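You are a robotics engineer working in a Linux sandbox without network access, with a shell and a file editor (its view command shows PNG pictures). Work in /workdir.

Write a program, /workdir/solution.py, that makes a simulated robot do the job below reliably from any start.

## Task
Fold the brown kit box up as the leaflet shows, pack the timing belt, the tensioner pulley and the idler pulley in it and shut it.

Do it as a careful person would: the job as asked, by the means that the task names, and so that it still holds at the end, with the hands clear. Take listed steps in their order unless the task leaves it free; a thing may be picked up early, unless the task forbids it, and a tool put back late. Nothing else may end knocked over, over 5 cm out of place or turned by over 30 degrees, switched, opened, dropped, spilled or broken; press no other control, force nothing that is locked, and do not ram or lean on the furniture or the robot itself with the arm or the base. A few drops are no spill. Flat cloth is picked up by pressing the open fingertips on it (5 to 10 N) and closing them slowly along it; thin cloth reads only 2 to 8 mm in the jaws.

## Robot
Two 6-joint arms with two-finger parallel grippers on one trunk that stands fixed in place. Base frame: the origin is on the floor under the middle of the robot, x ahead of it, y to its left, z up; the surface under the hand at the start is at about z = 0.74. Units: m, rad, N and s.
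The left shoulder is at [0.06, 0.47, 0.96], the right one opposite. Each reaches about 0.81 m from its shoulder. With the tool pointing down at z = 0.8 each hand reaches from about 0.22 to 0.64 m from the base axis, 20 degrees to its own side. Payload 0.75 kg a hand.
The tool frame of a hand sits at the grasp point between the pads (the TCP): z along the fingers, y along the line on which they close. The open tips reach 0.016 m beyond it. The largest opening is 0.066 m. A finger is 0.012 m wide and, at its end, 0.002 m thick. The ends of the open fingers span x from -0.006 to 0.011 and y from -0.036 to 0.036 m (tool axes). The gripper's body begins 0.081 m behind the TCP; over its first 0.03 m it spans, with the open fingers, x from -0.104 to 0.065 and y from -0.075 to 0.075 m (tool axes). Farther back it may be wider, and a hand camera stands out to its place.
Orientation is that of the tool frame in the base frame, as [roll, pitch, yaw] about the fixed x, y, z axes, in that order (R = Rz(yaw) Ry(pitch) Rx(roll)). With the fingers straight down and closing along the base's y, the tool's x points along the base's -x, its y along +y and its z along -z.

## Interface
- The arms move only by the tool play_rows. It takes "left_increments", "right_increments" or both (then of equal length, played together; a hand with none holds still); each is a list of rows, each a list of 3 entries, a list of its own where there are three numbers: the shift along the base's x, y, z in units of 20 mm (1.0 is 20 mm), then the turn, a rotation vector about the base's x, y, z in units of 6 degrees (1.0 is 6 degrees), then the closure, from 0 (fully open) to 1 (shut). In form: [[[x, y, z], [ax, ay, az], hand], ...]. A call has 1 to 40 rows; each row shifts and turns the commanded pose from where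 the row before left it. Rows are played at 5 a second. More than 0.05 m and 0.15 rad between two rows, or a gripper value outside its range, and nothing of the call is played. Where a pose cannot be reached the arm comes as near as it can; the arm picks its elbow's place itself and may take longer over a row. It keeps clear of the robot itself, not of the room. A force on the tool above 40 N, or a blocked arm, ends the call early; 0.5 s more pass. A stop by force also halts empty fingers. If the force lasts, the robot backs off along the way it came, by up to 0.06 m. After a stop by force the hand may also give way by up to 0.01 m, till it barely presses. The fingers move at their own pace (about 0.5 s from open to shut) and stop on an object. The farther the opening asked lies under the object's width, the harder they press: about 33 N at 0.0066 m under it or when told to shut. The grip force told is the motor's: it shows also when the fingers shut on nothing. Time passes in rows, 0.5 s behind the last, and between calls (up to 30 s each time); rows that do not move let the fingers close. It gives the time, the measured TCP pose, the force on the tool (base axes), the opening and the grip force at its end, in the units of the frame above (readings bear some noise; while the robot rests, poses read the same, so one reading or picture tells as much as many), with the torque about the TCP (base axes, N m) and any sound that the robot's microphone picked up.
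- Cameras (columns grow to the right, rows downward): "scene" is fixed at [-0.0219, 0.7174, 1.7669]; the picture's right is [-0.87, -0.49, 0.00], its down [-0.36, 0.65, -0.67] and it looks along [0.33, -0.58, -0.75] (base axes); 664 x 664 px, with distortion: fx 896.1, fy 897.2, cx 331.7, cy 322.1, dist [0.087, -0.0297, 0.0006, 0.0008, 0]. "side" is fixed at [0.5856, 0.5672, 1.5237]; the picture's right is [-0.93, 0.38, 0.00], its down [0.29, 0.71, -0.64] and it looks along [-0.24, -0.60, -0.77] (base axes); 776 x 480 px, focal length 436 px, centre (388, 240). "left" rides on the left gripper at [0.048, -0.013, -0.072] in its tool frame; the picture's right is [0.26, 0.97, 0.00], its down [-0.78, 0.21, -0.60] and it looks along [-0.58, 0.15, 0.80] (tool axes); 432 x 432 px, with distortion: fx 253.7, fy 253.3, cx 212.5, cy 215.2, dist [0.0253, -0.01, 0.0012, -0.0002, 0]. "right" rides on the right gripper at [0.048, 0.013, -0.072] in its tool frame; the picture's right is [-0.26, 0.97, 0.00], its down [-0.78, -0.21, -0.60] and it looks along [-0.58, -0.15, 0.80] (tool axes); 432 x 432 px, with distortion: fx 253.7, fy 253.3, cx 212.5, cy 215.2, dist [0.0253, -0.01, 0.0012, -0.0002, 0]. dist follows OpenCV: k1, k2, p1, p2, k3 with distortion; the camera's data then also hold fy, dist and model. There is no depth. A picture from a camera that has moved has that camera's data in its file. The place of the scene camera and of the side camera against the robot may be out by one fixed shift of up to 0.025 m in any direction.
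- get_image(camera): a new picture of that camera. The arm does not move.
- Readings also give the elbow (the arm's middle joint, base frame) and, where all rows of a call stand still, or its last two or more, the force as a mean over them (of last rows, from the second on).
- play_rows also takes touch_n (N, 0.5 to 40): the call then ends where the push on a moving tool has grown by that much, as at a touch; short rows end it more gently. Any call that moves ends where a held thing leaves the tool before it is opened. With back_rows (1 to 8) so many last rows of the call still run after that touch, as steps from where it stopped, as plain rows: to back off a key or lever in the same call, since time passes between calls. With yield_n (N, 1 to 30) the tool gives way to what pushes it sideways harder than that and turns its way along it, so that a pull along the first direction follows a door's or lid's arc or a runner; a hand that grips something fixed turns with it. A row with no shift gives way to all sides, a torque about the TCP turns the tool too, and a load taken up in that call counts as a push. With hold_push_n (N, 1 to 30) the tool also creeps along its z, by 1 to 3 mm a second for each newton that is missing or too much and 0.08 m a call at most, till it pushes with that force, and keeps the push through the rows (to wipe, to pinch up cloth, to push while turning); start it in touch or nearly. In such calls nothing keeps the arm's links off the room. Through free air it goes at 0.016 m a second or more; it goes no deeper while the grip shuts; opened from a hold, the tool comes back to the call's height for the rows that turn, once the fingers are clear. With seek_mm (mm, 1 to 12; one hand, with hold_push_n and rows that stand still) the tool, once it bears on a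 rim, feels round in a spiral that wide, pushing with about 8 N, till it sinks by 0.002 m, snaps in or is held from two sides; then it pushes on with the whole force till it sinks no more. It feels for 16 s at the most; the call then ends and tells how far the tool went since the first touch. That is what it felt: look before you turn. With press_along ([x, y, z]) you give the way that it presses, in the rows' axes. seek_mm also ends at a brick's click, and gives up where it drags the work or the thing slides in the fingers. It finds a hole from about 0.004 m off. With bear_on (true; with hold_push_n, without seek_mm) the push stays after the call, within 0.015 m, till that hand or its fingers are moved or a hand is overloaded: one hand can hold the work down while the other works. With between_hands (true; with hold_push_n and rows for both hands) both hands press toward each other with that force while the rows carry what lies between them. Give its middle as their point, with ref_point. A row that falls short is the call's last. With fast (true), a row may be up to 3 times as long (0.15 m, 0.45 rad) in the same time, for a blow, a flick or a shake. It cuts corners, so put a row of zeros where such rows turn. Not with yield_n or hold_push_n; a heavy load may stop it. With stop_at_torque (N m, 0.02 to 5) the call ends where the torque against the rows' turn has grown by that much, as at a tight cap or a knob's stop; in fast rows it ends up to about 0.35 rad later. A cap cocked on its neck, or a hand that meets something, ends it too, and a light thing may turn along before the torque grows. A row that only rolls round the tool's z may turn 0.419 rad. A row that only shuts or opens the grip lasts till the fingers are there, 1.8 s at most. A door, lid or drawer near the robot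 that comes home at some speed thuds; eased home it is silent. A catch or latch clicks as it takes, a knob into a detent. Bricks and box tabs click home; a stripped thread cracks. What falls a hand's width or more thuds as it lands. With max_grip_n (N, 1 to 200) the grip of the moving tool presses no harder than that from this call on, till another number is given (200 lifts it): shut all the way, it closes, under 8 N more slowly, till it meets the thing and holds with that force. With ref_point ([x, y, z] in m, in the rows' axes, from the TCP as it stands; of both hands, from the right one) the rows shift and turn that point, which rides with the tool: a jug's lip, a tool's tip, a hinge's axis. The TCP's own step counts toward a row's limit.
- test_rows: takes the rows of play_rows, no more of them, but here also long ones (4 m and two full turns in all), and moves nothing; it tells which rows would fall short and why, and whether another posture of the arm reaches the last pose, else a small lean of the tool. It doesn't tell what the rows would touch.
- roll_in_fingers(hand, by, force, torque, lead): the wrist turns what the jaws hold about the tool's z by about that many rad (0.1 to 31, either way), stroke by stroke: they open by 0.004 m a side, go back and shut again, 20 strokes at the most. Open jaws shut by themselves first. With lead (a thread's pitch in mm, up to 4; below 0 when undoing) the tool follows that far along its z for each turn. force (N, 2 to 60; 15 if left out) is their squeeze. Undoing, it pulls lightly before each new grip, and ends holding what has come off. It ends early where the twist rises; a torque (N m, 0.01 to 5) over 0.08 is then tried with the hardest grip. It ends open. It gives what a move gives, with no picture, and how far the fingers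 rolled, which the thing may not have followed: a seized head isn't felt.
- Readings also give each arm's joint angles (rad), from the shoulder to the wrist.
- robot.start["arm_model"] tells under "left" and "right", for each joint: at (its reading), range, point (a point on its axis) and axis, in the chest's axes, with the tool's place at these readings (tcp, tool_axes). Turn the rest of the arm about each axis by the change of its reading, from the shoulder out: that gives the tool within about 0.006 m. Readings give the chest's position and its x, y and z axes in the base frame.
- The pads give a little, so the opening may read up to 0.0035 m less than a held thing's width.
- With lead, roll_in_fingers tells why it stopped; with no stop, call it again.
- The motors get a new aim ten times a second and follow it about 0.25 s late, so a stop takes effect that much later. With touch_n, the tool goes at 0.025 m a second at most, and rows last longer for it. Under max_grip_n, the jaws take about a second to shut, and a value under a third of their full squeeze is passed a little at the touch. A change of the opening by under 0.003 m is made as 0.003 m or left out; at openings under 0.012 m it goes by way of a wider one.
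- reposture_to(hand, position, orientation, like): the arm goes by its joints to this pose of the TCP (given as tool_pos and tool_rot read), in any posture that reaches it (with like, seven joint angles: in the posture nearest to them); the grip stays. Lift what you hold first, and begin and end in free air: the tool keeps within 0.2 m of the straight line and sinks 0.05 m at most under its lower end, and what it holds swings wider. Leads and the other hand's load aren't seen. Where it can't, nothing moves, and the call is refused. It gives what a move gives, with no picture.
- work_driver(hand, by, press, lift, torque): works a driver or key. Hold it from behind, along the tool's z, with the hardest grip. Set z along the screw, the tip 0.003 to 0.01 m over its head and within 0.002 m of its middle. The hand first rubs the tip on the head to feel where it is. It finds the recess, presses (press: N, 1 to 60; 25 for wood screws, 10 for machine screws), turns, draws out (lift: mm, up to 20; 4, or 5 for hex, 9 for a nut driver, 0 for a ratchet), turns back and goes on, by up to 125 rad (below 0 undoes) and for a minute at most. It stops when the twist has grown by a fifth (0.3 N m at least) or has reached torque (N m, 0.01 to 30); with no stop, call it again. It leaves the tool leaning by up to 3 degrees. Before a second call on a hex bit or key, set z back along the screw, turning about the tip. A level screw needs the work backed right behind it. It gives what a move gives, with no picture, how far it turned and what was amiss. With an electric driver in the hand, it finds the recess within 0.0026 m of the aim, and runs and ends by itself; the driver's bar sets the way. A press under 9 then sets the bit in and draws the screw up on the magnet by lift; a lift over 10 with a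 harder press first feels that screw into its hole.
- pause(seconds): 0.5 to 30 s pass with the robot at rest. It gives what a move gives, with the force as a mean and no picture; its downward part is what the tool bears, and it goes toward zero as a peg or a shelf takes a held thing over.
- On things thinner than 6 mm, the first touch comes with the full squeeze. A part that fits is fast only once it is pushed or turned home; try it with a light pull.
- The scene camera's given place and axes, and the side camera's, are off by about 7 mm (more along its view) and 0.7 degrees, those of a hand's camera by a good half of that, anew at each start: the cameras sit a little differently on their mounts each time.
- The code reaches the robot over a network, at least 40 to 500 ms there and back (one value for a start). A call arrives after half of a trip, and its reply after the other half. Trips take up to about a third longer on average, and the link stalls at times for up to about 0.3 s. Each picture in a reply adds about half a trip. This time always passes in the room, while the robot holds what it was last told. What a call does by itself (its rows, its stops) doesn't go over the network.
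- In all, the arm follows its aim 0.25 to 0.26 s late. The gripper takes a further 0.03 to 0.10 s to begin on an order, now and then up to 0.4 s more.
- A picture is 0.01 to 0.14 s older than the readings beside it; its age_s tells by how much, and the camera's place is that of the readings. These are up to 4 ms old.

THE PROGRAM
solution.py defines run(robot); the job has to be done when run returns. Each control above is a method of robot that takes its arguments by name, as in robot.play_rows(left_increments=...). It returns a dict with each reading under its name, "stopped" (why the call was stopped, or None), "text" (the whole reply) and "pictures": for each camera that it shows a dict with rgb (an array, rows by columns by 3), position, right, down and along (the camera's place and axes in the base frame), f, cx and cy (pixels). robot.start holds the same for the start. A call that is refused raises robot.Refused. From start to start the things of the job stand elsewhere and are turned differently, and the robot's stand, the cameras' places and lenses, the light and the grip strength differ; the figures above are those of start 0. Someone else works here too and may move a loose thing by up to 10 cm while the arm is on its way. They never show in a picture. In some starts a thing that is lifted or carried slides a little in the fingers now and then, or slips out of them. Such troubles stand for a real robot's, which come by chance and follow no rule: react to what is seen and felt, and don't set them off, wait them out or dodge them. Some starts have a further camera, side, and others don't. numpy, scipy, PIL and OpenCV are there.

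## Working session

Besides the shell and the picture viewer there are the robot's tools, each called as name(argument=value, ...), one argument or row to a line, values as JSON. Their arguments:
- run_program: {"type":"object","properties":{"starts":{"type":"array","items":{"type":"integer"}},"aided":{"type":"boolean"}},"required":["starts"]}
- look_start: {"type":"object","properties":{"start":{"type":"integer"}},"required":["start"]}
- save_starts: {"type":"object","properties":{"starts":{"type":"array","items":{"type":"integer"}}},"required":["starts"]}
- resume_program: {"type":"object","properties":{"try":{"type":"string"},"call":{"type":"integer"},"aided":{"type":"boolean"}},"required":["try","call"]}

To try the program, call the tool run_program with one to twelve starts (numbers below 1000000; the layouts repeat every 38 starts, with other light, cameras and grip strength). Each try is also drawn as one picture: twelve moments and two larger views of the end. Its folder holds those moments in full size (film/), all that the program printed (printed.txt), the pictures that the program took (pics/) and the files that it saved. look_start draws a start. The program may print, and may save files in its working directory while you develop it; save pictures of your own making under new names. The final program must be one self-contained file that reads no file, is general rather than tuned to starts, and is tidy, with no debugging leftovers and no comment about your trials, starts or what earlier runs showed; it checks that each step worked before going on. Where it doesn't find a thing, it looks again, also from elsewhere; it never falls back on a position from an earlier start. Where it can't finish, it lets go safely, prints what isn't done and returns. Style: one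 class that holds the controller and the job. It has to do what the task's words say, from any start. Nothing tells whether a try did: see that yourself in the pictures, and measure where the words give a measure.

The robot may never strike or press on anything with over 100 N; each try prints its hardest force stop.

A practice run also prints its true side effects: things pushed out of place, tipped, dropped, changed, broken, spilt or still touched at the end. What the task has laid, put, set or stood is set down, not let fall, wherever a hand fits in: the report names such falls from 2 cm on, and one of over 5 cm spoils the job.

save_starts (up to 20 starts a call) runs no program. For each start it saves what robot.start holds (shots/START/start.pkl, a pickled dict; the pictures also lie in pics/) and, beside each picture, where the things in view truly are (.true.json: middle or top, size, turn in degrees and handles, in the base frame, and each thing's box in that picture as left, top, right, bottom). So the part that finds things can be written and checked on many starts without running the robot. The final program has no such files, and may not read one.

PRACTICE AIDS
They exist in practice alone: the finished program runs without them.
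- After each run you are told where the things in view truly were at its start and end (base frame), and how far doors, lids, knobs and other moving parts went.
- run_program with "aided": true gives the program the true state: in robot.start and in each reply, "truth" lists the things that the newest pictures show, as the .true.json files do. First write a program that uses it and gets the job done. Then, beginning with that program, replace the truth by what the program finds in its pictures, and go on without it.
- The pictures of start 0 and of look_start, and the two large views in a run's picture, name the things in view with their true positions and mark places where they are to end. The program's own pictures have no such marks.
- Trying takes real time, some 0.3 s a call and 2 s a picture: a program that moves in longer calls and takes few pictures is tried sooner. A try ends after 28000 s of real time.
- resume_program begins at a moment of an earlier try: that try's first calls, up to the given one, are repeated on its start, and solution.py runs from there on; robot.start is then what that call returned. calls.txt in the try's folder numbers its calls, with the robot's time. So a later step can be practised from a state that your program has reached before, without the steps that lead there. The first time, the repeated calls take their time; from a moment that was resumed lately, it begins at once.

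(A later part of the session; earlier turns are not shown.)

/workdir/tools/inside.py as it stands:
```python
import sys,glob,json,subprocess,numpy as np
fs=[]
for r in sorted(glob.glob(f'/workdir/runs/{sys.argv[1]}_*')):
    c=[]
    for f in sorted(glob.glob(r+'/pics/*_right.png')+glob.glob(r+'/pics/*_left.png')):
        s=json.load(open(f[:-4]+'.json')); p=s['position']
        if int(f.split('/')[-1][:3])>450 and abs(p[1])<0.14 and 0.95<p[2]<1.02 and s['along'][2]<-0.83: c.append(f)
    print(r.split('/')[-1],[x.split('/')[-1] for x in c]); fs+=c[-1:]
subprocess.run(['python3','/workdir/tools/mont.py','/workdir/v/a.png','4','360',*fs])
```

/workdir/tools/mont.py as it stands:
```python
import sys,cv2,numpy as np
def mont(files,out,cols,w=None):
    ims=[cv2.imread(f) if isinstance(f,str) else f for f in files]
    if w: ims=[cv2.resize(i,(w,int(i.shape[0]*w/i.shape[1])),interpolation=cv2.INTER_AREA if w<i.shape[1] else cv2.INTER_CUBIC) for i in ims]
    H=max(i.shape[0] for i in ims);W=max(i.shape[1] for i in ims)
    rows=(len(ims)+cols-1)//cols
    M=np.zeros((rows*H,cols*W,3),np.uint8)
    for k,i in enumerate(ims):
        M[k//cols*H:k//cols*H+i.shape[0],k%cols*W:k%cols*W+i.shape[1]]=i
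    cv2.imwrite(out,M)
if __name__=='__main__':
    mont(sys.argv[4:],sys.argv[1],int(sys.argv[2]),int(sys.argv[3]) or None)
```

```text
truly, at the start (base frame, m): brown kit box middle [0.435, -0.091, 0.741], turned -3.0 degrees; timing belt middle [0.381, 0.353, 0.751], turned -1.0 degrees; brown kit box inside top [0.435, -0.089, 0.743], turned -3.0 degrees; tensioner pulley middle [0.606, -0.284, 0.751], turned -124.0 degrees; idler pulley middle [0.423, -0.333, 0.751], turned -152.0 degrees; brown kit box inner wall middle [0.425, -0.261, 0.741], turned to 0.0 degrees (shut 90.0, open 0.0); brown kit box wall top middle [0.427, -0.234, 0.741], turned to -0.0 degrees (shut 90.0, open 0.0); brown kit box front wall middle [0.428, -0.207, 0.741], turned to -0.0 degrees (shut 90.0, open 0.0); brown kit box left back ear middle [0.322, 0.031, 0.741], turned to 0.0 degrees (shut 90.0, open 0.0); brown kit box left lid wing middle [0.339, 0.145, 0.741], turned to 0.0 degrees (shut 90.0, open 0.0); brown kit box back wall middle [0.442, 0.024, 0.741], turned to -0.0 degrees (shut 90.0, open 0.0); brown kit box left front ear middle [0.308, -0.201, 0.741], turned to -0.0 degrees (shut 90.0, open 0.0); brown kit box right front ear middle [0.549, -0.216, 0.741], turned to -0.0 degrees (shut 90.0, open 0.0); brown kit box lid middle [0.449, 0.135, 0.741], turned to 0.0 degrees (shut 90.0, open 0.0); brown kit box left side middle [0.315, -0.084, 0.741], turned to 0.0 degrees (shut 90.0, open 0.0); brown kit box right back ear middle [0.563, 0.017, 0.741], turned to 0.0 degrees (shut 90.0, open 0.0)
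truly, at the end (base frame, m): brown kit box wall top middle [0.399, -0.087, 0.79], turned to 82.7 degrees (shut 90.0, open 0.0); brown kit box front wall middle [0.399, -0.09, 0.766], turned to 89.4 degrees (shut 90.0, open 0.0); brown kit box inner wall middle [0.399, -0.083, 0.767], turned to 96.4 degrees (shut 90.0, open 0.0); brown kit box lid flap middle [0.399, -0.079, 0.766], turned to 85.8 degrees (shut 90.0, open 0.0); brown kit box lid middle [0.403, 0.008, 0.787], turned to 93.9 degrees (shut 90.0, open 0.0); brown kit box left lid wing middle [0.312, 0.01, 0.769], turned to 91.8 degrees (shut 90.0, open 0.0); brown kit box left side middle [0.307, 0.006, 0.766], turned to 90.2 degrees (shut 90.0, open 0.0); brown kit box right lid wing middle [0.495, 0.001, 0.769], turned to 89.7 degrees (shut 90.0, open 0.0); brown kit box right side middle [0.5, -0.003, 0.766], turned to 89.8 degrees (shut 90.0, open 0.0); brown kit box back wall middle [0.407, 0.094, 0.766], turned to 87.5 degrees (shut 90.0, open 0.0)
truly, parts that move: brown kit box inner wall turns from 90 (shut) to 0 (open) degrees: 0 at the start, 0 to 101.4 on the way, 96.4 at the end; brown kit box wall top turns from 90 (shut) to 0 (open) degrees: -0 at the start, -0 to 98.1 on the way, 82.7 at the end; brown kit box front wall turns from 90 (shut) to 0 (open) degrees: -0 at the start, -0 to 90.6 on the way, 89.4 at the end; brown kit box left back ear turns from 90 (shut) to 0 (open) degrees: 0 at the start, -76 to 146.6 on the way, 89.4 at the end; brown kit box left lid wing turns from 90 (shut) to 0 (open) degrees: 0 at the start, -0.2 to 156.2 on the way, 91.8 at the end; brown kit box back wall turns from 90 (shut) to 0 (open) degrees: -0 at the start, -0.3 to 90.5 on the way, 87.5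 at the end; brown kit box left front ear turns from 90 (shut) to 0 (open) degrees: -0 at the start, -76 to 140.2 on the way, 89.6 at the end; brown kit box right front ear turns from 90 (shut) to 0 (open) degrees: -0 at the start, -23.4 to 139.7 on the way, 89.6 at the end
The box is folded, packed and shut.

start 1028: the program ran to its end; ended at 1075 s after 484 calls; force stops 0; side effects: none; picture: runs/100_start1028/film.png
truly, at the start (base frame, m): brown kit box middle [0.447, -0.045, 0.741], turned -6.0 degrees; timing belt middle [0.485, 0.386, 0.751], turned 173.0 degrees; brown kit box inside top [0.447, -0.043, 0.743], turned -6.0 degrees; tensioner pulley middle [0.649, -0.363, 0.751], turned 113.0 degrees; idler pulley middle [0.515, -0.373, 0.751], turned 180.0 degrees; brown kit box left back ear middle [0.34, 0.083, 0.741], turned to 0.0 degrees (shut 90.0, open 0.0); brown kit box left front ear middle [0.314, -0.148, 0.741], turned to -0.0 degrees (shut 90.0, open 0.0); brown kit box left lid wing middle [0.362, 0.196, 0.741], turned to 0.0 degrees (shut 90.0, open 0.0); brown kit box left side middle [0.327, -0.031, 0.741], turned to 0.0 degrees (shut 90.0, open 0.0); brown kit box back wall middle [0.46, 0.07, 0.741], turned to -0.0 degrees (shut 90.0, open 0.0); brown kit box wall top middle [0.431, -0.187, 0.741], turned to -0.0 degrees (shut 90.0, open 0.0); brown kit box front wall middle [0.434, -0.16, 0.741], turned to -0.0 degrees (shut 90.0, open 0.0); brown kit box lid middle [0.472, 0.18, 0.741], turned to 0.0 degrees (shut 90.0, open 0.0); brown kit box inner wall middle [0.428, -0.214, 0.741], turned to 0.0 degrees (shut 90.0, open 0.0); brown kit box right back ear middle [0.579, 0.057, 0.741], turned to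 0.0 degrees (shut 90.0, open 0.0); brown kit box lid flap middle [0.483, 0.286, 0.741], turned to 0.0 degrees (shut 90.0, open 0.0)
truly, at the end (base frame, m): brown kit box middle [0.397, 0.005, 0.741], turned -2.0 degrees; brown kit box wall top middle [0.395, -0.083, 0.79], turned to 81.5 degrees (shut 90.0, open 0.0); brown kit box front wall middle [0.395, -0.086, 0.766], turned to 89.5 degrees (shut 90.0, open 0.0); brown kit box inner wall middle [0.395, -0.079, 0.767], turned to 97.6 degrees (shut 90.0, open 0.0); brown kit box lid middle [0.397, 0.01, 0.787], turned to 91.8 degrees (shut 90.0, open 0.0); brown kit box left lid wing middle [0.307, 0.011, 0.768], turned to 94.0 degrees (shut 90.0, open 0.0); brown kit box left side middle [0.301, 0.008, 0.766], turned to 90.4 degrees (shut 90.0, open 0.0); brown kit box right lid wing middle [0.49, 0.005, 0.768], turned to 88.2 degrees (shut 90.0, open 0.0); brown kit box right side middle [0.494, 0.003, 0.766], turned to 89.3 degrees (shut 90.0, open 0.0); brown kit box back wall middle [0.4, 0.097, 0.766], turned to 89.8 degrees (shut 90.0, open 0.0); brown kit box right back ear middle [0.47, 0.092, 0.766], turned to 89.6 degrees (shut 90.0, open 0.0)
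truly, parts that move: brown kit box left back ear turns from 90 (shut) to 0 (open) degrees: 0 at the start, -77.3 to 145.6 on the way, 89.6 at the end; brown kit box left front ear turns from 90 (shut) to 0 (open) degrees: -0 at the start, -77.3 to 140.3 on the way, 89.6 at the end; brown kit box left lid wing turns from 90 (shut) to 0 (open) degrees: 0 at the start, -0.4 to 158.5 on the way, 94 at the end; brown kit box left side turns from 90 (shut) to 0 (open) degrees: 0 at the start, 0 to 160.4 on the way, 90.4 at the end; brown kit box back wall turns from 90 (shut) to 0 (open) degrees: -0 at the start, -0.7 to 90.5 on the way, 89.8 at the end; brown kit box wall top turns from 90 (shut) to 0 (open) degrees: -0 at the start, -0 to 97.8 on the way, 81.5 at the end; brown kit box front wall turns from 90 (shut) to 0 (open) degrees: -0 at the start, -0 to 90.4 on the way, 89.5 at the end; brown kit box lid turns from 90 (shut) to 0 (open) degrees: 0 at the start, -1.1 to 91.8 on the way, 91.8 at the end
The box is folded, packed and shut.

start 1029: the program ran to its end; ended at 1139 s after 509 calls; force stops 0; side effects: none; picture: runs/100_start1029/film.png
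truly, at the start (base frame, m): brown kit box middle [0.371, -0.074, 0.741], turned -6.0 degrees; timing belt middle [0.531, 0.393, 0.751], turned -143.0 degrees; brown kit box inside top [0.371, -0.072, 0.743], turned -6.0 degrees; tensioner pulley middle [0.572, -0.406, 0.751], turned -153.0 degrees; idler pulley middle [0.272, -0.353, 0.751], turned 99.0 degrees; brown kit box inner wall middle [0.354, -0.243, 0.741], turned to 0.0 degrees (shut 90.0, open 0.0); brown kit box right front ear middle [0.48, -0.203, 0.741], turned to -0.0 degrees (shut 90.0, open 0.0); brown kit box wall top middle [0.357, -0.217, 0.741], turned to -0.0 degrees (shut 90.0, open 0.0); brown kit box front wall middle [0.36, -0.189, 0.741], turned to -0.0 degrees (shut 90.0, open 0.0); brown kit box right side middle [0.491, -0.086, 0.741], turned to 0.0 degrees (shut 90.0, open 0.0); brown kit box left front ear middle [0.24, -0.179, 0.741], turned to -0.0 degrees (shut 90.0, open 0.0); brown kit box left back ear middle [0.263, 0.052, 0.741], turned to 0.0 degrees (shut 90.0, open 0.0); brown kit box back wall middle [0.383, 0.041, 0.741], turned to -0.0 degrees (shut 90.0, open 0.0); brown kit box left lid wing middle [0.284, 0.165, 0.741], turned to 0.0 degrees (shut 90.0, open 0.0); brown kit box left side middle [0.251, -0.062, 0.741], turned to 0.0 degrees (shut 90.0, open 0.0); brown kit box lid middle [0.393, 0.151, 0.741], turned to 0.0 degrees (shut 90.0, open 0.0)
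truly, at the end (base frame, m): brown kit box wall top middle [0.396, -0.085, 0.79], turned to 82.9 degrees (shut 90.0, open 0.0); brown kit box front wall middle [0.396, -0.088, 0.766], turned to 89.4 degrees (shut 90.0, open 0.0); brown kit box inner wall middle [0.396, -0.081, 0.767], turned to 96.1 degrees (shut 90.0, open 0.0); brown kit box lid flap middle [0.397, -0.076, 0.766], turned to 85.9 degrees (shut 90.0, open 0.0); brown kit box lid middle [0.4, 0.011, 0.787], turned to 93.8 degrees (shut 90.0, open 0.0); brown kit box left lid wing middle [0.31, 0.012, 0.769], turned to 94.9 degrees (shut 90.0, open 0.0); brown kit box left side middle [0.304, 0.008, 0.766], turned to 90.4 degrees (shut 90.0, open 0.0); brown kit box right lid wing middle [0.492, 0.004, 0.769], turned to 90.1 degrees (shut 90.0, open 0.0); brown kit box right side middle [0.497, 0.0, 0.766], turned to 90.0 degrees (shut 90.0, open 0.0); brown kit box back wall middle [0.404, 0.096, 0.766], turned to 87.5 degrees (shut 90.0, open 0.0); box leaflet middle [0.718, -0.046, 0.873], turned -86.0 degrees
truly, parts that move: brown kit box inner wall turns from 90 (shut) to 0 (open) degrees: 0 at the start, 0 to 100.2 on the way, 96.1 at the end; brown kit box right front ear turns from 90 (shut) to 0 (open) degrees: -0 at the start, -21.4 to 138.5 on the way, 89.6 at the end; brown kit box wall top turns from 90 (shut) to 0 (open) degrees: -0 at the start, -0 to 98.2 on the way, 82.9 at the end; brown kit box front wall turns from 90 (shut) to 0 (open) degrees: -0 at the start, -0 to 90.6 on the way, 89.4 at the end; brown kit box right side turns from 90 (shut) to 0 (open) degrees: 0 at the start, 0 to 143.2 on the way, 90 at the end; brown kit box left front ear turns from 90 (shut) to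 0 (open) degrees: -0 at the start, -60.7 to 140.6 on the way, 89.6 at the end; brown kit box left back ear turns from 90 (shut) to 0 (open) degrees: 0 at the start, -52.4 to 149.5 on the way, 89.4 at the end; brown kit box back wall turns from 90 (shut) to 0 (open) degrees: -0 at the start, -0.5 to 90.5 on the way, 87.5 at the end
The box is folded, packed and shut.

start 1030: the program ran to its end; ended at 1159 s after 544 calls; force stops 0; side effects: none; picture: runs/100_start1030/film.png
truly, at the start (base frame, m): brown kit box middle [0.396, -0.035, 0.741], turned -1.0 degrees; timing belt middle [0.674, 0.403, 0.751], turned -91.0 degrees; brown kit box inside top [0.396, -0.033, 0.743], turned -1.0 degrees; tensioner pulley middle [0.603, -0.294, 0.751], turned -123.0 degrees; idler pulley middle [0.453, -0.418, 0.751], turned -69.0 degrees; brown kit box inner wall middle [0.393, -0.205, 0.741], turned to 0.0 degrees (shut 90.0, open 0.0); brown kit box wall top middle [0.393, -0.178, 0.741], turned to -0.0 degrees (shut 90.0, open 0.0); brown kit box front wall middle [0.394, -0.151, 0.741], turned to -0.0 degrees (shut 90.0, open 0.0); brown kit box right front ear middle [0.514, -0.155, 0.741], turned to -0.0 degrees (shut 90.0, open 0.0); brown kit box left back ear middle [0.277, 0.082, 0.741], turned to 0.0 degrees (shut 90.0, open 0.0); brown kit box left front ear middle [0.273, -0.15, 0.741], turned to -0.0 degrees (shut 90.0, open 0.0); brown kit box left side middle [0.275, -0.033, 0.741], turned to 0.0 degrees (shut 90.0, open 0.0); brown kit box back wall middle [0.398, 0.081, 0.741], turned to -0.0 degrees (shut 90.0, open 0.0); brown kit box left lid wing middle [0.289, 0.196, 0.741], turned to 0.0 degrees (shut 90.0, open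 0.0); brown kit box lid middle [0.4, 0.191, 0.741], turned to 0.0 degrees (shut 90.0, open 0.0); brown kit box right side middle [0.516, -0.037, 0.741], turned to 0.0 degrees (shut 90.0, open 0.0)
truly, at the end (base frame, m): brown kit box wall top middle [0.387, -0.088, 0.79], turned to 81.5 degrees (shut 90.0, open 0.0); brown kit box front wall middle [0.387, -0.091, 0.766], turned to 89.5 degrees (shut 90.0, open 0.0); brown kit box inner wall middle [0.387, -0.084, 0.767], turned to 97.6 degrees (shut 90.0, open 0.0); brown kit box lid flap middle [0.388, -0.081, 0.766], turned to 88.9 degrees (shut 90.0, open 0.0); brown kit box lid middle [0.392, 0.006, 0.787], turned to 91.3 degrees (shut 90.0, open 0.0); brown kit box left lid wing middle [0.301, 0.008, 0.769], turned to 91.5 degrees (shut 90.0, open 0.0); brown kit box left side middle [0.296, 0.006, 0.766], turned to 90.4 degrees (shut 90.0, open 0.0); brown kit box right lid wing middle [0.484, -0.002, 0.769], turned to 90.9 degrees (shut 90.0, open 0.0); brown kit box right side middle [0.489, -0.005, 0.766], turned to 89.3 degrees (shut 90.0, open 0.0); brown kit box back wall middle [0.397, 0.092, 0.766], turned to 90.0 degrees (shut 90.0, open 0.0); box leaflet middle [0.78, -0.009, 0.873], turned -73.0 degrees
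truly, parts that move: brown kit box inner wall turns from 90 (shut) to 0 (open) degrees: 0 at the start, 0 to 109.3 on the way, 97.6 at the end; brown kit box wall top turns from 90 (shut) to 0 (open) degrees: -0 at the start, -0 to 98.4 on the way, 81.5 at the end; brown kit box front wall turns from 90 (shut) to 0 (open) degrees: -0 at the start, -0 to 90.6 on the way, 89.5 at the end; brown kit box right front ear turns from 90 (shut) to 0 (open) degrees: -0 at the start, -23.8 to 138.6 on the way, 89.6 at the end; brown kit box left back ear turns from 90 (shut) to 0 (open) degrees: 0 at the start, -76.3 to 148.4 on the way, 89.6 at the end; brown kit box left front ear turns from 90 (shut) to 0 (open) degrees: -0 at the start, -76.4 to 139.9 on the way, 89.6 at the end; brown kit box left side turns from 90 (shut) to 0 (open) degrees: 0 at the start, 0 to 160.1 on the way, 90.4 at the end; brown kit box back wall turns from 90 (shut) to 0 (open) degrees: -0 at the start, -0.8 to 90.5 on the way, 90 at the end
Trouble on the way to pack the idler pulley: the idler pulley isn't in the jaws.
The box is folded, packed and shut.

start 1031: the program ran to its end; ended at 1179 s after 558 calls; force stops 0; side effects: none; picture: runs/100_start1031/film.png
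truly, at the start (base frame, m): brown kit box middle [0.406, -0.017, 0.741], turned 38.0 degrees; timing belt middle [0.408, 0.456, 0.751], turned 28.0 degrees; brown kit box inside top [0.405, -0.016, 0.743], turned 38.0 degrees; tensioner pulley middle [0.33, -0.367, 0.751], turned 99.0 degrees; idler pulley middle [0.363, -0.282, 0.751], turned -40.0 degrees; brown kit box left front ear middle [0.384, -0.184, 0.741], turned to -0.0 degrees (shut 90.0, open 0.0); brown kit box inner wall middle [0.511, -0.151, 0.741], turned to -0.0 degrees (shut 90.0, open 0.0); brown kit box wall top middle [0.495, -0.13, 0.741], turned to -0.0 degrees (shut 90.0, open 0.0); brown kit box front wall middle [0.478, -0.108, 0.741], turned to -0.0 degrees (shut 90.0, open 0.0); brown kit box back wall middle [0.335, 0.074, 0.741], turned to -0.0 degrees (shut 90.0, open 0.0); brown kit box right back ear middle [0.43, 0.148, 0.741], turned to 0.0 degrees (shut 90.0, open 0.0); brown kit box lid middle [0.267, 0.161, 0.741], turned to -0.0 degrees (shut 90.0, open 0.0); brown kit box left side middle [0.311, -0.092, 0.741], turned to 0.0 degrees (shut 90.0, open 0.0); brown kit box right lid wing middle [0.352, 0.232, 0.741], turned to 0.0 degrees (shut 90.0, open 0.0); brown kit box left back ear middle [0.241, -0.001, 0.741], turned to 0.0 degrees (shut 90.0, open 0.0); brown kit box right side middle [0.502, 0.057, 0.741], turned to 0.0 degrees (shut 90.0, open 0.0)
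truly, at the end (base frame, m): brown kit box wall top middle [0.391, -0.091, 0.79], turned to 83.2 degrees (shut 90.0, open 0.0); brown kit box front wall middle [0.391, -0.094, 0.766], turned to 89.4 degrees (shut 90.0, open 0.0); brown kit box inner wall middle [0.391, -0.087, 0.767], turned to 95.9 degrees (shut 90.0, open 0.0); brown kit box lid flap middle [0.391, -0.083, 0.765], turned to 87.6 degrees (shut 90.0, open 0.0); brown kit box lid middle [0.395, 0.003, 0.787], turned to 92.4 degrees (shut 90.0, open 0.0); brown kit box left lid wing middle [0.303, 0.005, 0.769], turned to 91.6 degrees (shut 90.0, open 0.0); brown kit box left side middle [0.298, 0.002, 0.766], turned to 90.3 degrees (shut 90.0, open 0.0); brown kit box right lid wing middle [0.487, -0.003, 0.769], turned to 88.0 degrees (shut 90.0, open 0.0); brown kit box right side middle [0.491, -0.007, 0.766], turned to 89.3 degrees (shut 90.0, open 0.0); brown kit box back wall middle [0.399, 0.089, 0.766], turned to 89.0 degrees (shut 90.0, open 0.0); box leaflet middle [0.754, 0.069, 0.873], turned -83.0 degrees
truly, parts that move: brown kit box left front ear turns from 90 (shut) to 0 (open) degrees: -0 at the start, -60.3 to 139.8 on the way, 89.6 at the end; brown kit box inner wall turns from 90 (shut) to 0 (open) degrees: -0 at the start, -0 to 102.3 on the way, 95.9 at the end; brown kit box wall top turns from 90 (shut) to 0 (open) degrees: -0 at the start, -0 to 98.2 on the way, 83.2 at the end; brown kit box front wall turns from 90 (shut) to 0 (open) degrees: -0 at the start, -0 to 90.6 on the way, 89.4 at the end; brown kit box back wall turns from 90 (shut) to 0 (open) degrees: -0 at the start, -0.5 to 90.5 on the way, 89 at the end; brown kit box right back ear turns from 90 (shut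) to 0 (open) degrees: 0 at the start, -17.1 to 149.5 on the way, 89.5 at the end; brown kit box lid turns from 90 (shut) to 0 (open) degrees: -0 at the start, -1.2 to 92.4 on the way, 92.4 at the end; brown kit box left side turns from 90 (shut) to 0 (open) degrees: 0 at the start, 0 to 155 on the way, 90.3 at the end
The box is folded, packed and shut.

start 1032: the program ran to its end; ended at 1223 s after 508 calls; force stops 1, the hardest at 40 N; side effects: none; picture: runs/100_start1032/film.png
truly, at the start (base frame, m): brown kit box middle [0.412, 0.09, 0.741], turned -179.0 degrees; timing belt middle [0.415, 0.409, 0.751], turned 99.0 degrees; brown kit box inside top [0.412, 0.089, 0.743], turned -179.0 degrees; tensioner pulley middle [0.536, -0.352, 0.751], turned 179.0 degrees; idler pulley middle [0.369, -0.46, 0.751], turned 14.0 degrees; brown kit box lid flap middle [0.42, -0.242, 0.741], turned to 0.0 degrees (shut 90.0, open 0.0); brown kit box lid middle [0.417, -0.136, 0.741], turned to 0.0 degrees (shut 90.0, open 0.0); brown kit box right lid wing middle [0.307, -0.142, 0.741], turned to 0.0 degrees (shut 90.0, open 0.0); brown kit box right side middle [0.291, 0.087, 0.741], turned to 0.0 degrees (shut 90.0, open 0.0); brown kit box right front ear middle [0.289, 0.205, 0.741], turned to -0.0 degrees (shut 90.0, open 0.0); brown kit box front wall middle [0.409, 0.206, 0.741], turned to -0.0 degrees (shut 90.0, open 0.0); brown kit box left lid wing middle [0.528, -0.137, 0.741], turned to 0.0 degrees (shut 90.0, open 0.0); brown kit box back wall middle [0.415, -0.025, 0.741], turned to -0.0 degrees (shut 90.0, open 0.0); brown kit box wall top middle [0.409, 0.233, 0.741], turned to -0.0 degrees (shut 90.0, open 0.0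); brown kit box right back ear middle [0.294, -0.028, 0.741], turned to 0.0 degrees (shut 90.0, open 0.0); brown kit box inner wall middle [0.408, 0.26, 0.741], turned to 0.0 degrees (shut 90.0, open 0.0)
truly, at the end (base frame, m): brown kit box wall top middle [0.392, 0.075, 0.79], turned to 83.5 degrees (shut 90.0, open 0.0); brown kit box front wall middle [0.392, 0.079, 0.766], turned to 89.4 degrees (shut 90.0, open 0.0); brown kit box inner wall middle [0.393, 0.072, 0.767], turned to 95.6 degrees (shut 90.0, open 0.0); brown kit box lid middle [0.396, -0.018, 0.787], turned to 91.8 degrees (shut 90.0, open 0.0); brown kit box right lid wing middle [0.306, -0.019, 0.768], turned to 94.6 degrees (shut 90.0, open 0.0); brown kit box right side middle [0.3, -0.017, 0.766], turned to 90.2 degrees (shut 90.0, open 0.0); brown kit box left lid wing middle [0.487, -0.012, 0.768], turned to 93.9 degrees (shut 90.0, open 0.0); brown kit box left side middle [0.493, -0.009, 0.766], turned to 89.3 degrees (shut 90.0, open 0.0); brown kit box back wall middle [0.4, -0.105, 0.766], turned to 90.0 degrees (shut 90.0, open 0.0); box leaflet middle [0.715, 0.069, 0.873], turned -89.0 degrees
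truly, parts that move: brown kit box lid flap turns from 90 (shut) to 0 (open) degrees: 0 at the start, -4.5 to 111.3 on the way, 88.5 at the end; brown kit box lid turns from 90 (shut) to 0 (open) degrees: 0 at the start, -1.1 to 91.8 on the way, 91.8 at the end; brown kit box right lid wing turns from 90 (shut) to 0 (open) degrees: 0 at the start, -0.2 to 161.3 on the way, 94.6 at the end; brown kit box right side turns from 90 (shut) to 0 (open) degrees: 0 at the start, 0 to 154.8 on the way, 90.2 at the end; brown kit box right front ear turns from 90 (shut) to 0 (open) degrees: -0 at the start, -59.4 to 139.3 on the way, 89.6 at the end; brown kit box front wall turns from 90 (shut) to 0 (open) degrees: -0 at the start, -0 to 90.6 on the way, 89.4 at the end; brown kit box left lid wing turns from 90 (shut) to 0 (open) degrees: 0 at the start, -0.1 to 159.3 on the way, 93.9 at the end; brown kit box back wall turns from 90 (shut) to 0 (open) degrees: -0 at the start, -0.5 to 90.5 on the way, 90 at the end
Trouble on the way to lock the front wall: stopped in row 3 (left hand): the force on the tool passed its limit at 40 N (the readings are from after the stop); the commanded pose is now the measured one.
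The box is folded, packed and shut.

start 1033: the program ran to its end; ended at 1288 s after 497 calls; force stops 0; side effects: none; picture: runs/100_start1033/film.png
truly, at the start (base frame, m): brown kit box middle [0.451, 0.035, 0.741], turned -6.0 degrees; timing belt middle [0.524, 0.504, 0.751], turned -153.0 degrees; brown kit box inside top [0.451, 0.037, 0.743], turned -6.0 degrees; tensioner pulley middle [0.493, -0.288, 0.751], turned 147.0 degrees; idler pulley middle [0.549, -0.434, 0.751], turned -54.0 degrees; brown kit box left back ear middle [0.343, 0.162, 0.741], turned to 0.0 degrees (shut 90.0, open 0.0); brown kit box left front ear middle [0.319, -0.069, 0.741], turned to -0.0 degrees (shut 90.0, open 0.0); brown kit box left side middle [0.331, 0.048, 0.741], turned to 0.0 degrees (shut 90.0, open 0.0); brown kit box inner wall middle [0.433, -0.134, 0.741], turned to 0.0 degrees (shut 90.0, open 0.0); brown kit box wall top middle [0.436, -0.107, 0.741], turned to -0.0 degrees (shut 90.0, open 0.0); brown kit box front wall middle [0.439, -0.08, 0.741], turned to -0.0 degrees (shut 90.0, open 0.0); brown kit box back wall middle [0.463, 0.15, 0.741], turned to -0.0 degrees (shut 90.0, open 0.0); brown kit box left lid wing middle [0.365, 0.275, 0.741], turned to 0.0 degrees (shut 90.0, open 0.0); brown kit box lid middle [0.475, 0.26, 0.741], turned to 0.0 degrees (shut 90.0, open 0.0); brown kit box right front ear middle [0.559, -0.094, 0.741], turned to -0.0 degrees (shut 90.0, open 0.0); brown kit box right back ear middle [0.583, 0.137, 0.741], turned to 0.0 degrees (shut 90.0, open 0.0)
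truly, at the end (base frame, m): brown kit box wall top middle [0.397, -0.083, 0.79], turned to 85.2 degrees (shut 90.0, open 0.0); brown kit box front wall middle [0.397, -0.087, 0.766], turned to 89.4 degrees (shut 90.0, open 0.0); brown kit box inner wall middle [0.397, -0.079, 0.766], turned to 93.9 degrees (shut 90.0, open 0.0); brown kit box lid flap middle [0.397, -0.075, 0.764], turned to 85.5 degrees (shut 90.0, open 0.0); brown kit box lid middle [0.4, 0.012, 0.787], turned to 94.3 degrees (shut 90.0, open 0.0); brown kit box left lid wing middle [0.308, 0.012, 0.768], turned to 89.9 degrees (shut 90.0, open 0.0); brown kit box left side middle [0.303, 0.008, 0.766], turned to 90.2 degrees (shut 90.0, open 0.0); brown kit box right lid wing middle [0.491, 0.007, 0.768], turned to 91.6 degrees (shut 90.0, open 0.0); brown kit box right side middle [0.496, 0.003, 0.766], turned to 89.9 degrees (shut 90.0, open 0.0); brown kit box back wall middle [0.402, 0.098, 0.766], turned to 87.5 degrees (shut 90.0, open 0.0); box leaflet middle [0.745, 0.034, 0.873], turned -94.0 degrees
truly, parts that move: brown kit box left back ear turns from 90 (shut) to 0 (open) degrees: 0 at the start, -76.6 to 146.1 on the way, 89.4 at the end; brown kit box left front ear turns from 90 (shut) to 0 (open) degrees: -0 at the start, -76.6 to 140.6 on the way, 89.6 at the end; brown kit box left side turns from 90 (shut) to 0 (open) degrees: 0 at the start, 0 to 160.2 on the way, 90.2 at the end; brown kit box inner wall turns from 90 (shut) to 0 (open) degrees: 0 at the start, 0 to 100.1 on the way, 93.9 at the end; brown kit box wall top turns from 90 (shut) to 0 (open) degrees: -0 at the start, -0 to 98.3 on the way, 85.2 at the end; brown kit box front wall turns from 90 (shut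) to 0 (open) degrees: -0 at the start, -0.1 to 90.5 on the way, 89.4 at the end; brown kit box back wall turns from 90 (shut) to 0 (open) degrees: -0 at the start, -0.5 to 90.6 on the way, 87.5 at the end; brown kit box left lid wing turns from 90 (shut) to 0 (open) degrees: 0 at the start, -0.3 to 158.8 on the way, 89.9 at the end
The box is folded, packed and shut.

start 1034: the program ran to its end; ended at 1419 s after 558 calls; force stops 0; side effects: none; picture: runs/100_start1034/film.png
truly, at the start (base frame, m): brown kit box middle [0.337, 0.019, 0.741], turned -3.0 degrees; timing belt middle [0.38, 0.419, 0.751], turned -5.0 degrees; brown kit box inside top [0.337, 0.021, 0.743], turned -3.0 degrees; tensioner pulley middle [0.34, -0.332, 0.751], turned -90.0 degrees; idler pulley middle [0.44, -0.428, 0.751], turned -48.0 degrees; brown kit box inner wall middle [0.33, -0.151, 0.741], turned to 0.0 degrees (shut 90.0, open 0.0); brown kit box left side middle [0.217, 0.025, 0.741], turned to 0.0 degrees (shut 90.0, open 0.0); brown kit box back wall middle [0.342, 0.135, 0.741], turned to -0.0 degrees (shut 90.0, open 0.0); brown kit box left back ear middle [0.222, 0.14, 0.741], turned to 0.0 degrees (shut 90.0, open 0.0); brown kit box right front ear middle [0.452, -0.104, 0.741], turned to -0.0 degrees (shut 90.0, open 0.0); brown kit box wall top middle [0.331, -0.124, 0.741], turned to -0.0 degrees (shut 90.0, open 0.0); brown kit box front wall middle [0.332, -0.097, 0.741], turned to -0.0 degrees (shut 90.0, open 0.0); brown kit box left front ear middle [0.212, -0.093, 0.741], turned to -0.0 degrees (shut 90.0, open 0.0); brown kit box right side middle [0.458, 0.014, 0.741], turned to 0.0 degrees (shut 90.0, open 0.0); brown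 kit box lid middle [0.347, 0.245, 0.741], turned to 0.0 degrees (shut 90.0, open 0.0); brown kit box right back ear middle [0.463, 0.129, 0.741], turned to 0.0 degrees (shut 90.0, open 0.0)
truly, at the end (base frame, m): brown kit box wall top middle [0.394, -0.087, 0.79], turned to 82.7 degrees (shut 90.0, open 0.0); brown kit box front wall middle [0.393, -0.09, 0.766], turned to 89.4 degrees (shut 90.0, open 0.0); brown kit box inner wall middle [0.394, -0.083, 0.767], turned to 96.4 degrees (shut 90.0, open 0.0); brown kit box lid middle [0.398, 0.007, 0.787], turned to 91.7 degrees (shut 90.0, open 0.0); brown kit box left lid wing middle [0.308, 0.009, 0.768], turned to 94.4 degrees (shut 90.0, open 0.0); brown kit box left side middle [0.302, 0.007, 0.766], turned to 90.3 degrees (shut 90.0, open 0.0); brown kit box right lid wing middle [0.49, -0.001, 0.768], turned to 91.2 degrees (shut 90.0, open 0.0); brown kit box right side middle [0.495, -0.003, 0.766], turned to 89.3 degrees (shut 90.0, open 0.0); brown kit box back wall middle [0.403, 0.093, 0.766], turned to 90.0 degrees (shut 90.0, open 0.0); box leaflet middle [0.721, -0.009, 0.873], turned -94.0 degrees
truly, parts that move: brown kit box inner wall turns from 90 (shut) to 0 (open) degrees: 0 at the start, 0 to 109.9 on the way, 96.4 at the end; brown kit box left side turns from 90 (shut) to 0 (open) degrees: 0 at the start, 0 to 159.8 on the way, 90.3 at the end; brown kit box back wall turns from 90 (shut) to 0 (open) degrees: -0 at the start, -0.3 to 90.5 on the way, 90 at the end; brown kit box left back ear turns from 90 (shut) to 0 (open) degrees: 0 at the start, -75.4 to 148.7 on the way, 89.6 at the end; brown kit box right front ear turns from 90 (shut) to 0 (open) degrees: -0 at the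 start, -25.3 to 139 on the way, 89.6 at the end; brown kit box wall top turns from 90 (shut) to 0 (open) degrees: -0 at the start, -0 to 98.4 on the way, 82.7 at the end; brown kit box front wall turns from 90 (shut) to 0 (open) degrees: -0 at the start, -0 to 90.6 on the way, 89.4 at the end; brown kit box left front ear turns from 90 (shut) to 0 (open) degrees: -0 at the start, -75.4 to 140.3 on the way, 89.6 at the end
The box is folded, packed and shut.

start 1035: the program ran to its end; ended at 1136 s after 540 calls; force stops 0; side effects: none; picture: runs/100_start1035/film.png
truly, at the start (base frame, m): brown kit box middle [0.425, 0.013, 0.741], turned 27.0 degrees; timing belt middle [0.417, 0.412, 0.751], turned 21.0 degrees; brown kit box inside top [0.424, 0.014, 0.743], turned 27.0 degrees; tensioner pulley middle [0.523, -0.279, 0.751], turned -48.0 degrees; idler pulley middle [0.653, -0.186, 0.751], turned -81.0 degrees; brown kit box left front ear middle [0.371, -0.147, 0.741], turned to -0.0 degrees (shut 90.0, open 0.0); brown kit box wall top middle [0.49, -0.115, 0.741], turned to -0.0 degrees (shut 90.0, open 0.0); brown kit box inner wall middle [0.502, -0.139, 0.741], turned to 0.0 degrees (shut 90.0, open 0.0); brown kit box front wall middle [0.477, -0.091, 0.741], turned to -0.0 degrees (shut 90.0, open 0.0); brown kit box left side middle [0.317, -0.042, 0.741], turned to 0.0 degrees (shut 90.0, open 0.0); brown kit box left back ear middle [0.265, 0.06, 0.741], turned to 0.0 degrees (shut 90.0, open 0.0); brown kit box left lid wing middle [0.222, 0.167, 0.741], turned to 0.0 degrees (shut 90.0, open 0.0); brown kit box back wall middle [0.372, 0.116, 0.741], turned to -0.0 degrees (shut 90.0, open 0.0); brown kit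 box lid middle [0.322, 0.214, 0.741], turned to -0.0 degrees (shut 90.0, open 0.0); brown kit box right front ear middle [0.585, -0.037, 0.741], turned to -0.0 degrees (shut 90.0, open 0.0); brown kit box lid flap middle [0.274, 0.309, 0.741], turned to 0.0 degrees (shut 90.0, open 0.0)
truly, at the end (base frame, m): brown kit box wall top middle [0.399, -0.082, 0.79], turned to 81.1 degrees (shut 90.0, open 0.0); brown kit box front wall middle [0.399, -0.086, 0.766], turned to 89.5 degrees (shut 90.0, open 0.0); brown kit box inner wall middle [0.399, -0.079, 0.767], turned to 97.9 degrees (shut 90.0, open 0.0); brown kit box lid middle [0.402, 0.011, 0.787], turned to 91.6 degrees (shut 90.0, open 0.0); brown kit box left lid wing middle [0.312, 0.012, 0.768], turned to 95.2 degrees (shut 90.0, open 0.0); brown kit box left side middle [0.306, 0.01, 0.766], turned to 90.0 degrees (shut 90.0, open 0.0); brown kit box right lid wing middle [0.494, 0.005, 0.768], turned to 90.6 degrees (shut 90.0, open 0.0); brown kit box right side middle [0.499, 0.002, 0.766], turned to 89.3 degrees (shut 90.0, open 0.0); brown kit box back wall middle [0.406, 0.098, 0.766], turned to 89.9 degrees (shut 90.0, open 0.0); box leaflet middle [0.742, 0.112, 0.873], turned -95.0 degrees
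truly, parts that move: brown kit box left front ear turns from 90 (shut) to 0 (open) degrees: -0 at the start, -75.5 to 140.8 on the way, 89.6 at the end; brown kit box wall top turns from 90 (shut) to 0 (open) degrees: -0 at the start, -0 to 98 on the way, 81.1 at the end; brown kit box inner wall turns from 90 (shut) to 0 (open) degrees: 0 at the start, 0 to 109.2 on the way, 97.9 at the end; brown kit box front wall turns from 90 (shut) to 0 (open) degrees: -0 at the start, -0 to 90.5 on the way, 89.5 at the end; brown kit box left side turns from 90 (shut) to 0 (open) degrees: 0 at the start, 0 to 159.8 on the way, 90 at the end; brown kit box left back ear turns from 90 (shut) to 0 (open) degrees: 0 at the start, -75.4 to 148 on the way, 89.6 at the end; brown kit box left lid wing turns from 90 (shut) to 0 (open) degrees: 0 at the start, -0.5 to 161.2 on the way, 95.2 at the end; brown kit box back wall turns from 90 (shut) to 0 (open) degrees: -0 at the start, -0.5 to 90.5 on the way, 89.9 at the end
The box is folded, packed and shut.
```

```bash
cd /workdir && cmp solution.py final_v3.py && cmp solution.py runs/100_start1024/solution.py && echo same; python3 tools/inside.py 100 && cp v/a.png v/inside100.png
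python3 - <<'EOF'
import glob
from PIL import Image
fs=sorted(glob.glob('/workdir/runs/100_*/film.png'))
M=Image.new('RGB',(4*400,3*400))
import json
for i,f in enumerate(fs):
    d=f[:-8]
    c=[p for p in sorted(glob.glob(d+'pics/*_left.png')+glob.glob(d+'pics/*_right.png'))][-2]
    M.paste(Image.open(c).convert('RGB').resize((400,400)),(i%4*400,i//4*400))
M.save('/workdir/v/end100.png')
EOF
```

```text
same
100_start1024 ['527_right.png']
100_start1025 ['587_right.png']
100_start1026 ['514_left.png']
100_start1027 ['530_right.png']
100_start1028 ['488_right.png']
100_start1029 ['513_right.png']
100_start1030 ['551_right.png']
100_start1031 ['563_right.png']
100_start1032 ['514_left.png']
100_start1033 ['503_right.png']
100_start1034 ['560_right.png']
100_start1035 ['544_right.png']
```

View /workdir/v/inside100.png

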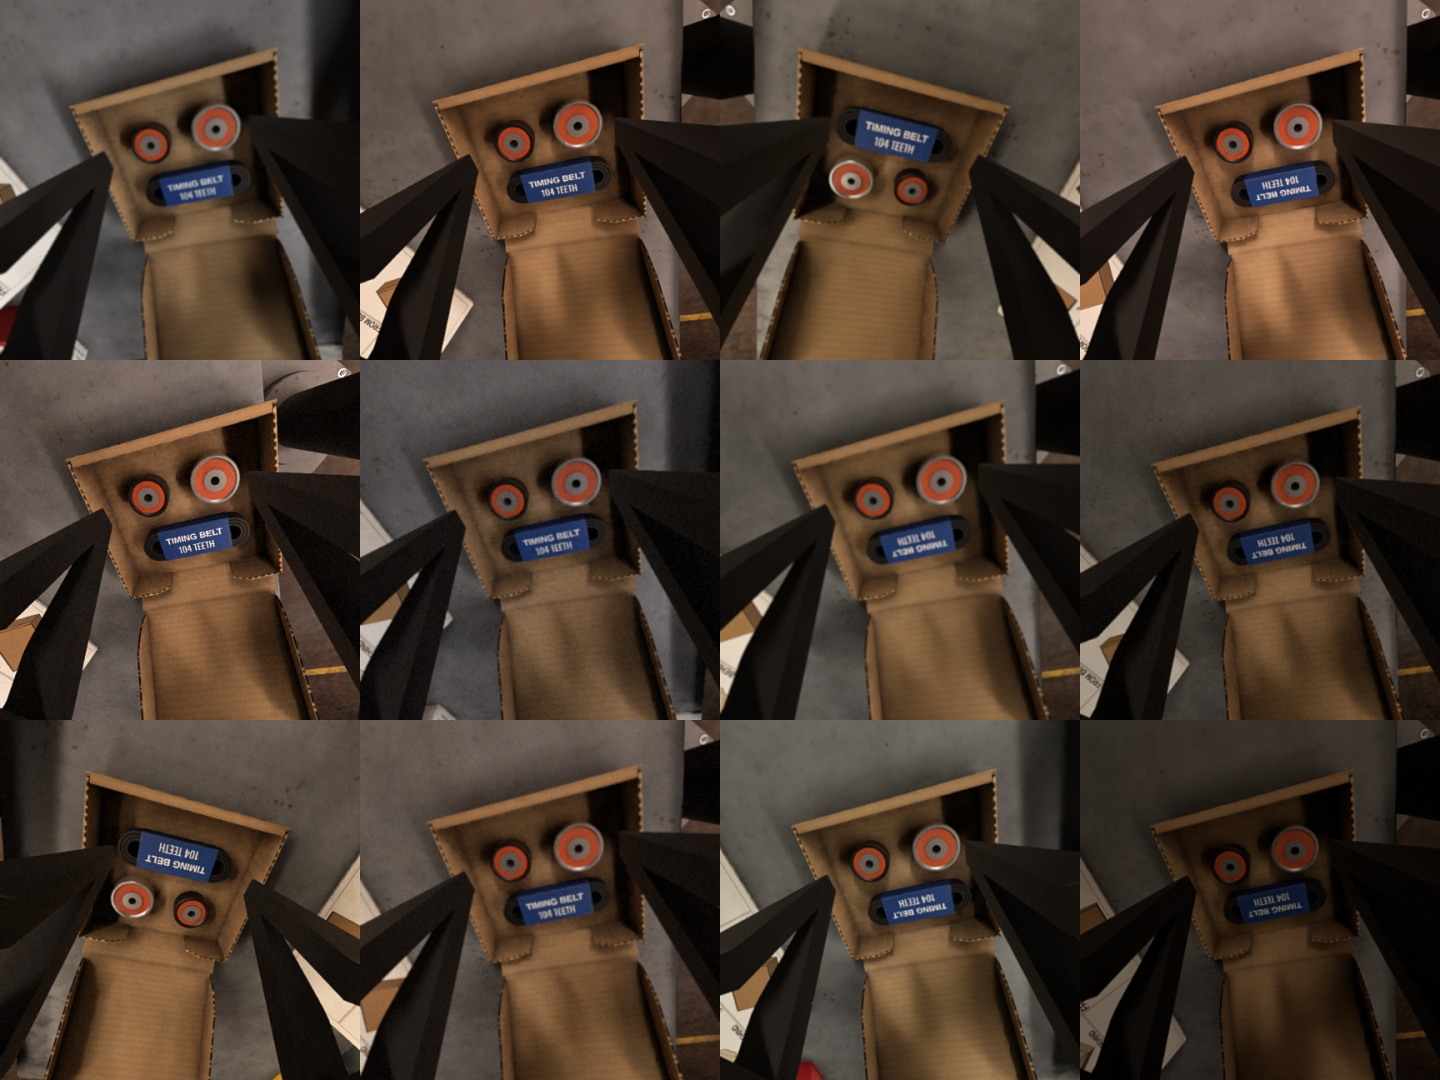

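View /workdir/v/end100.png

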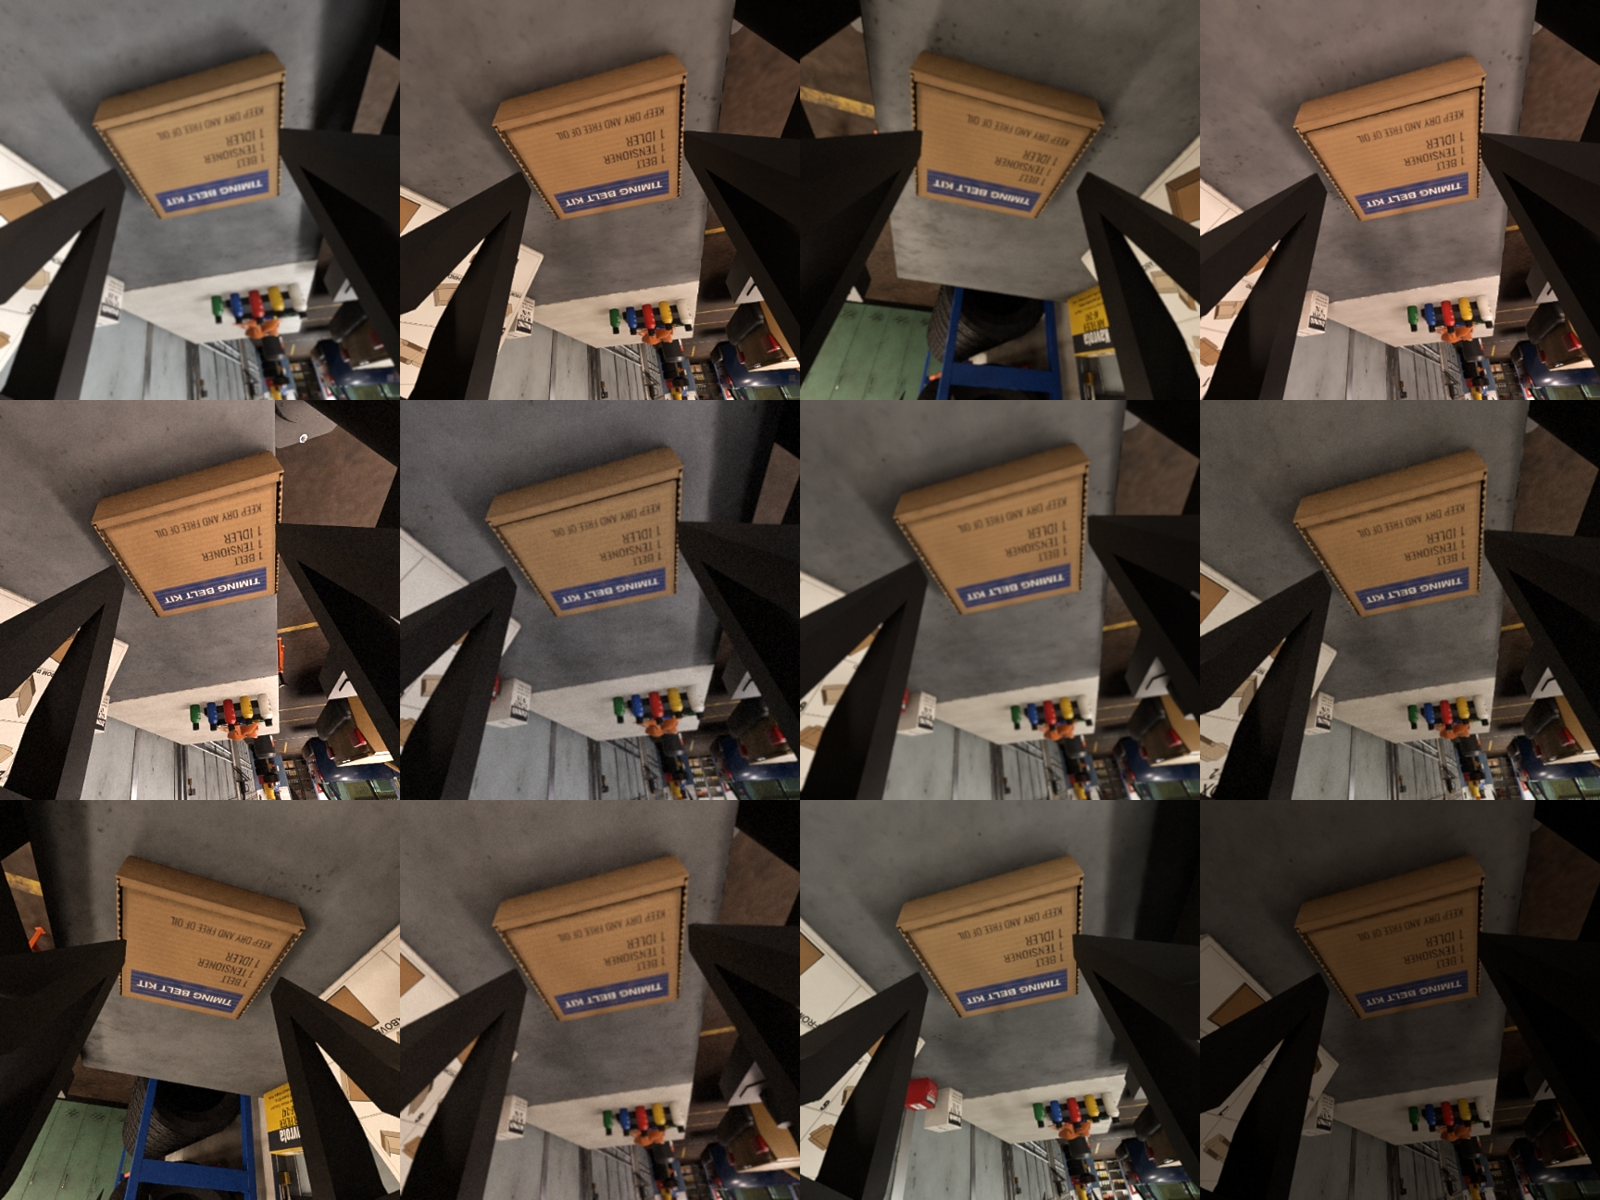

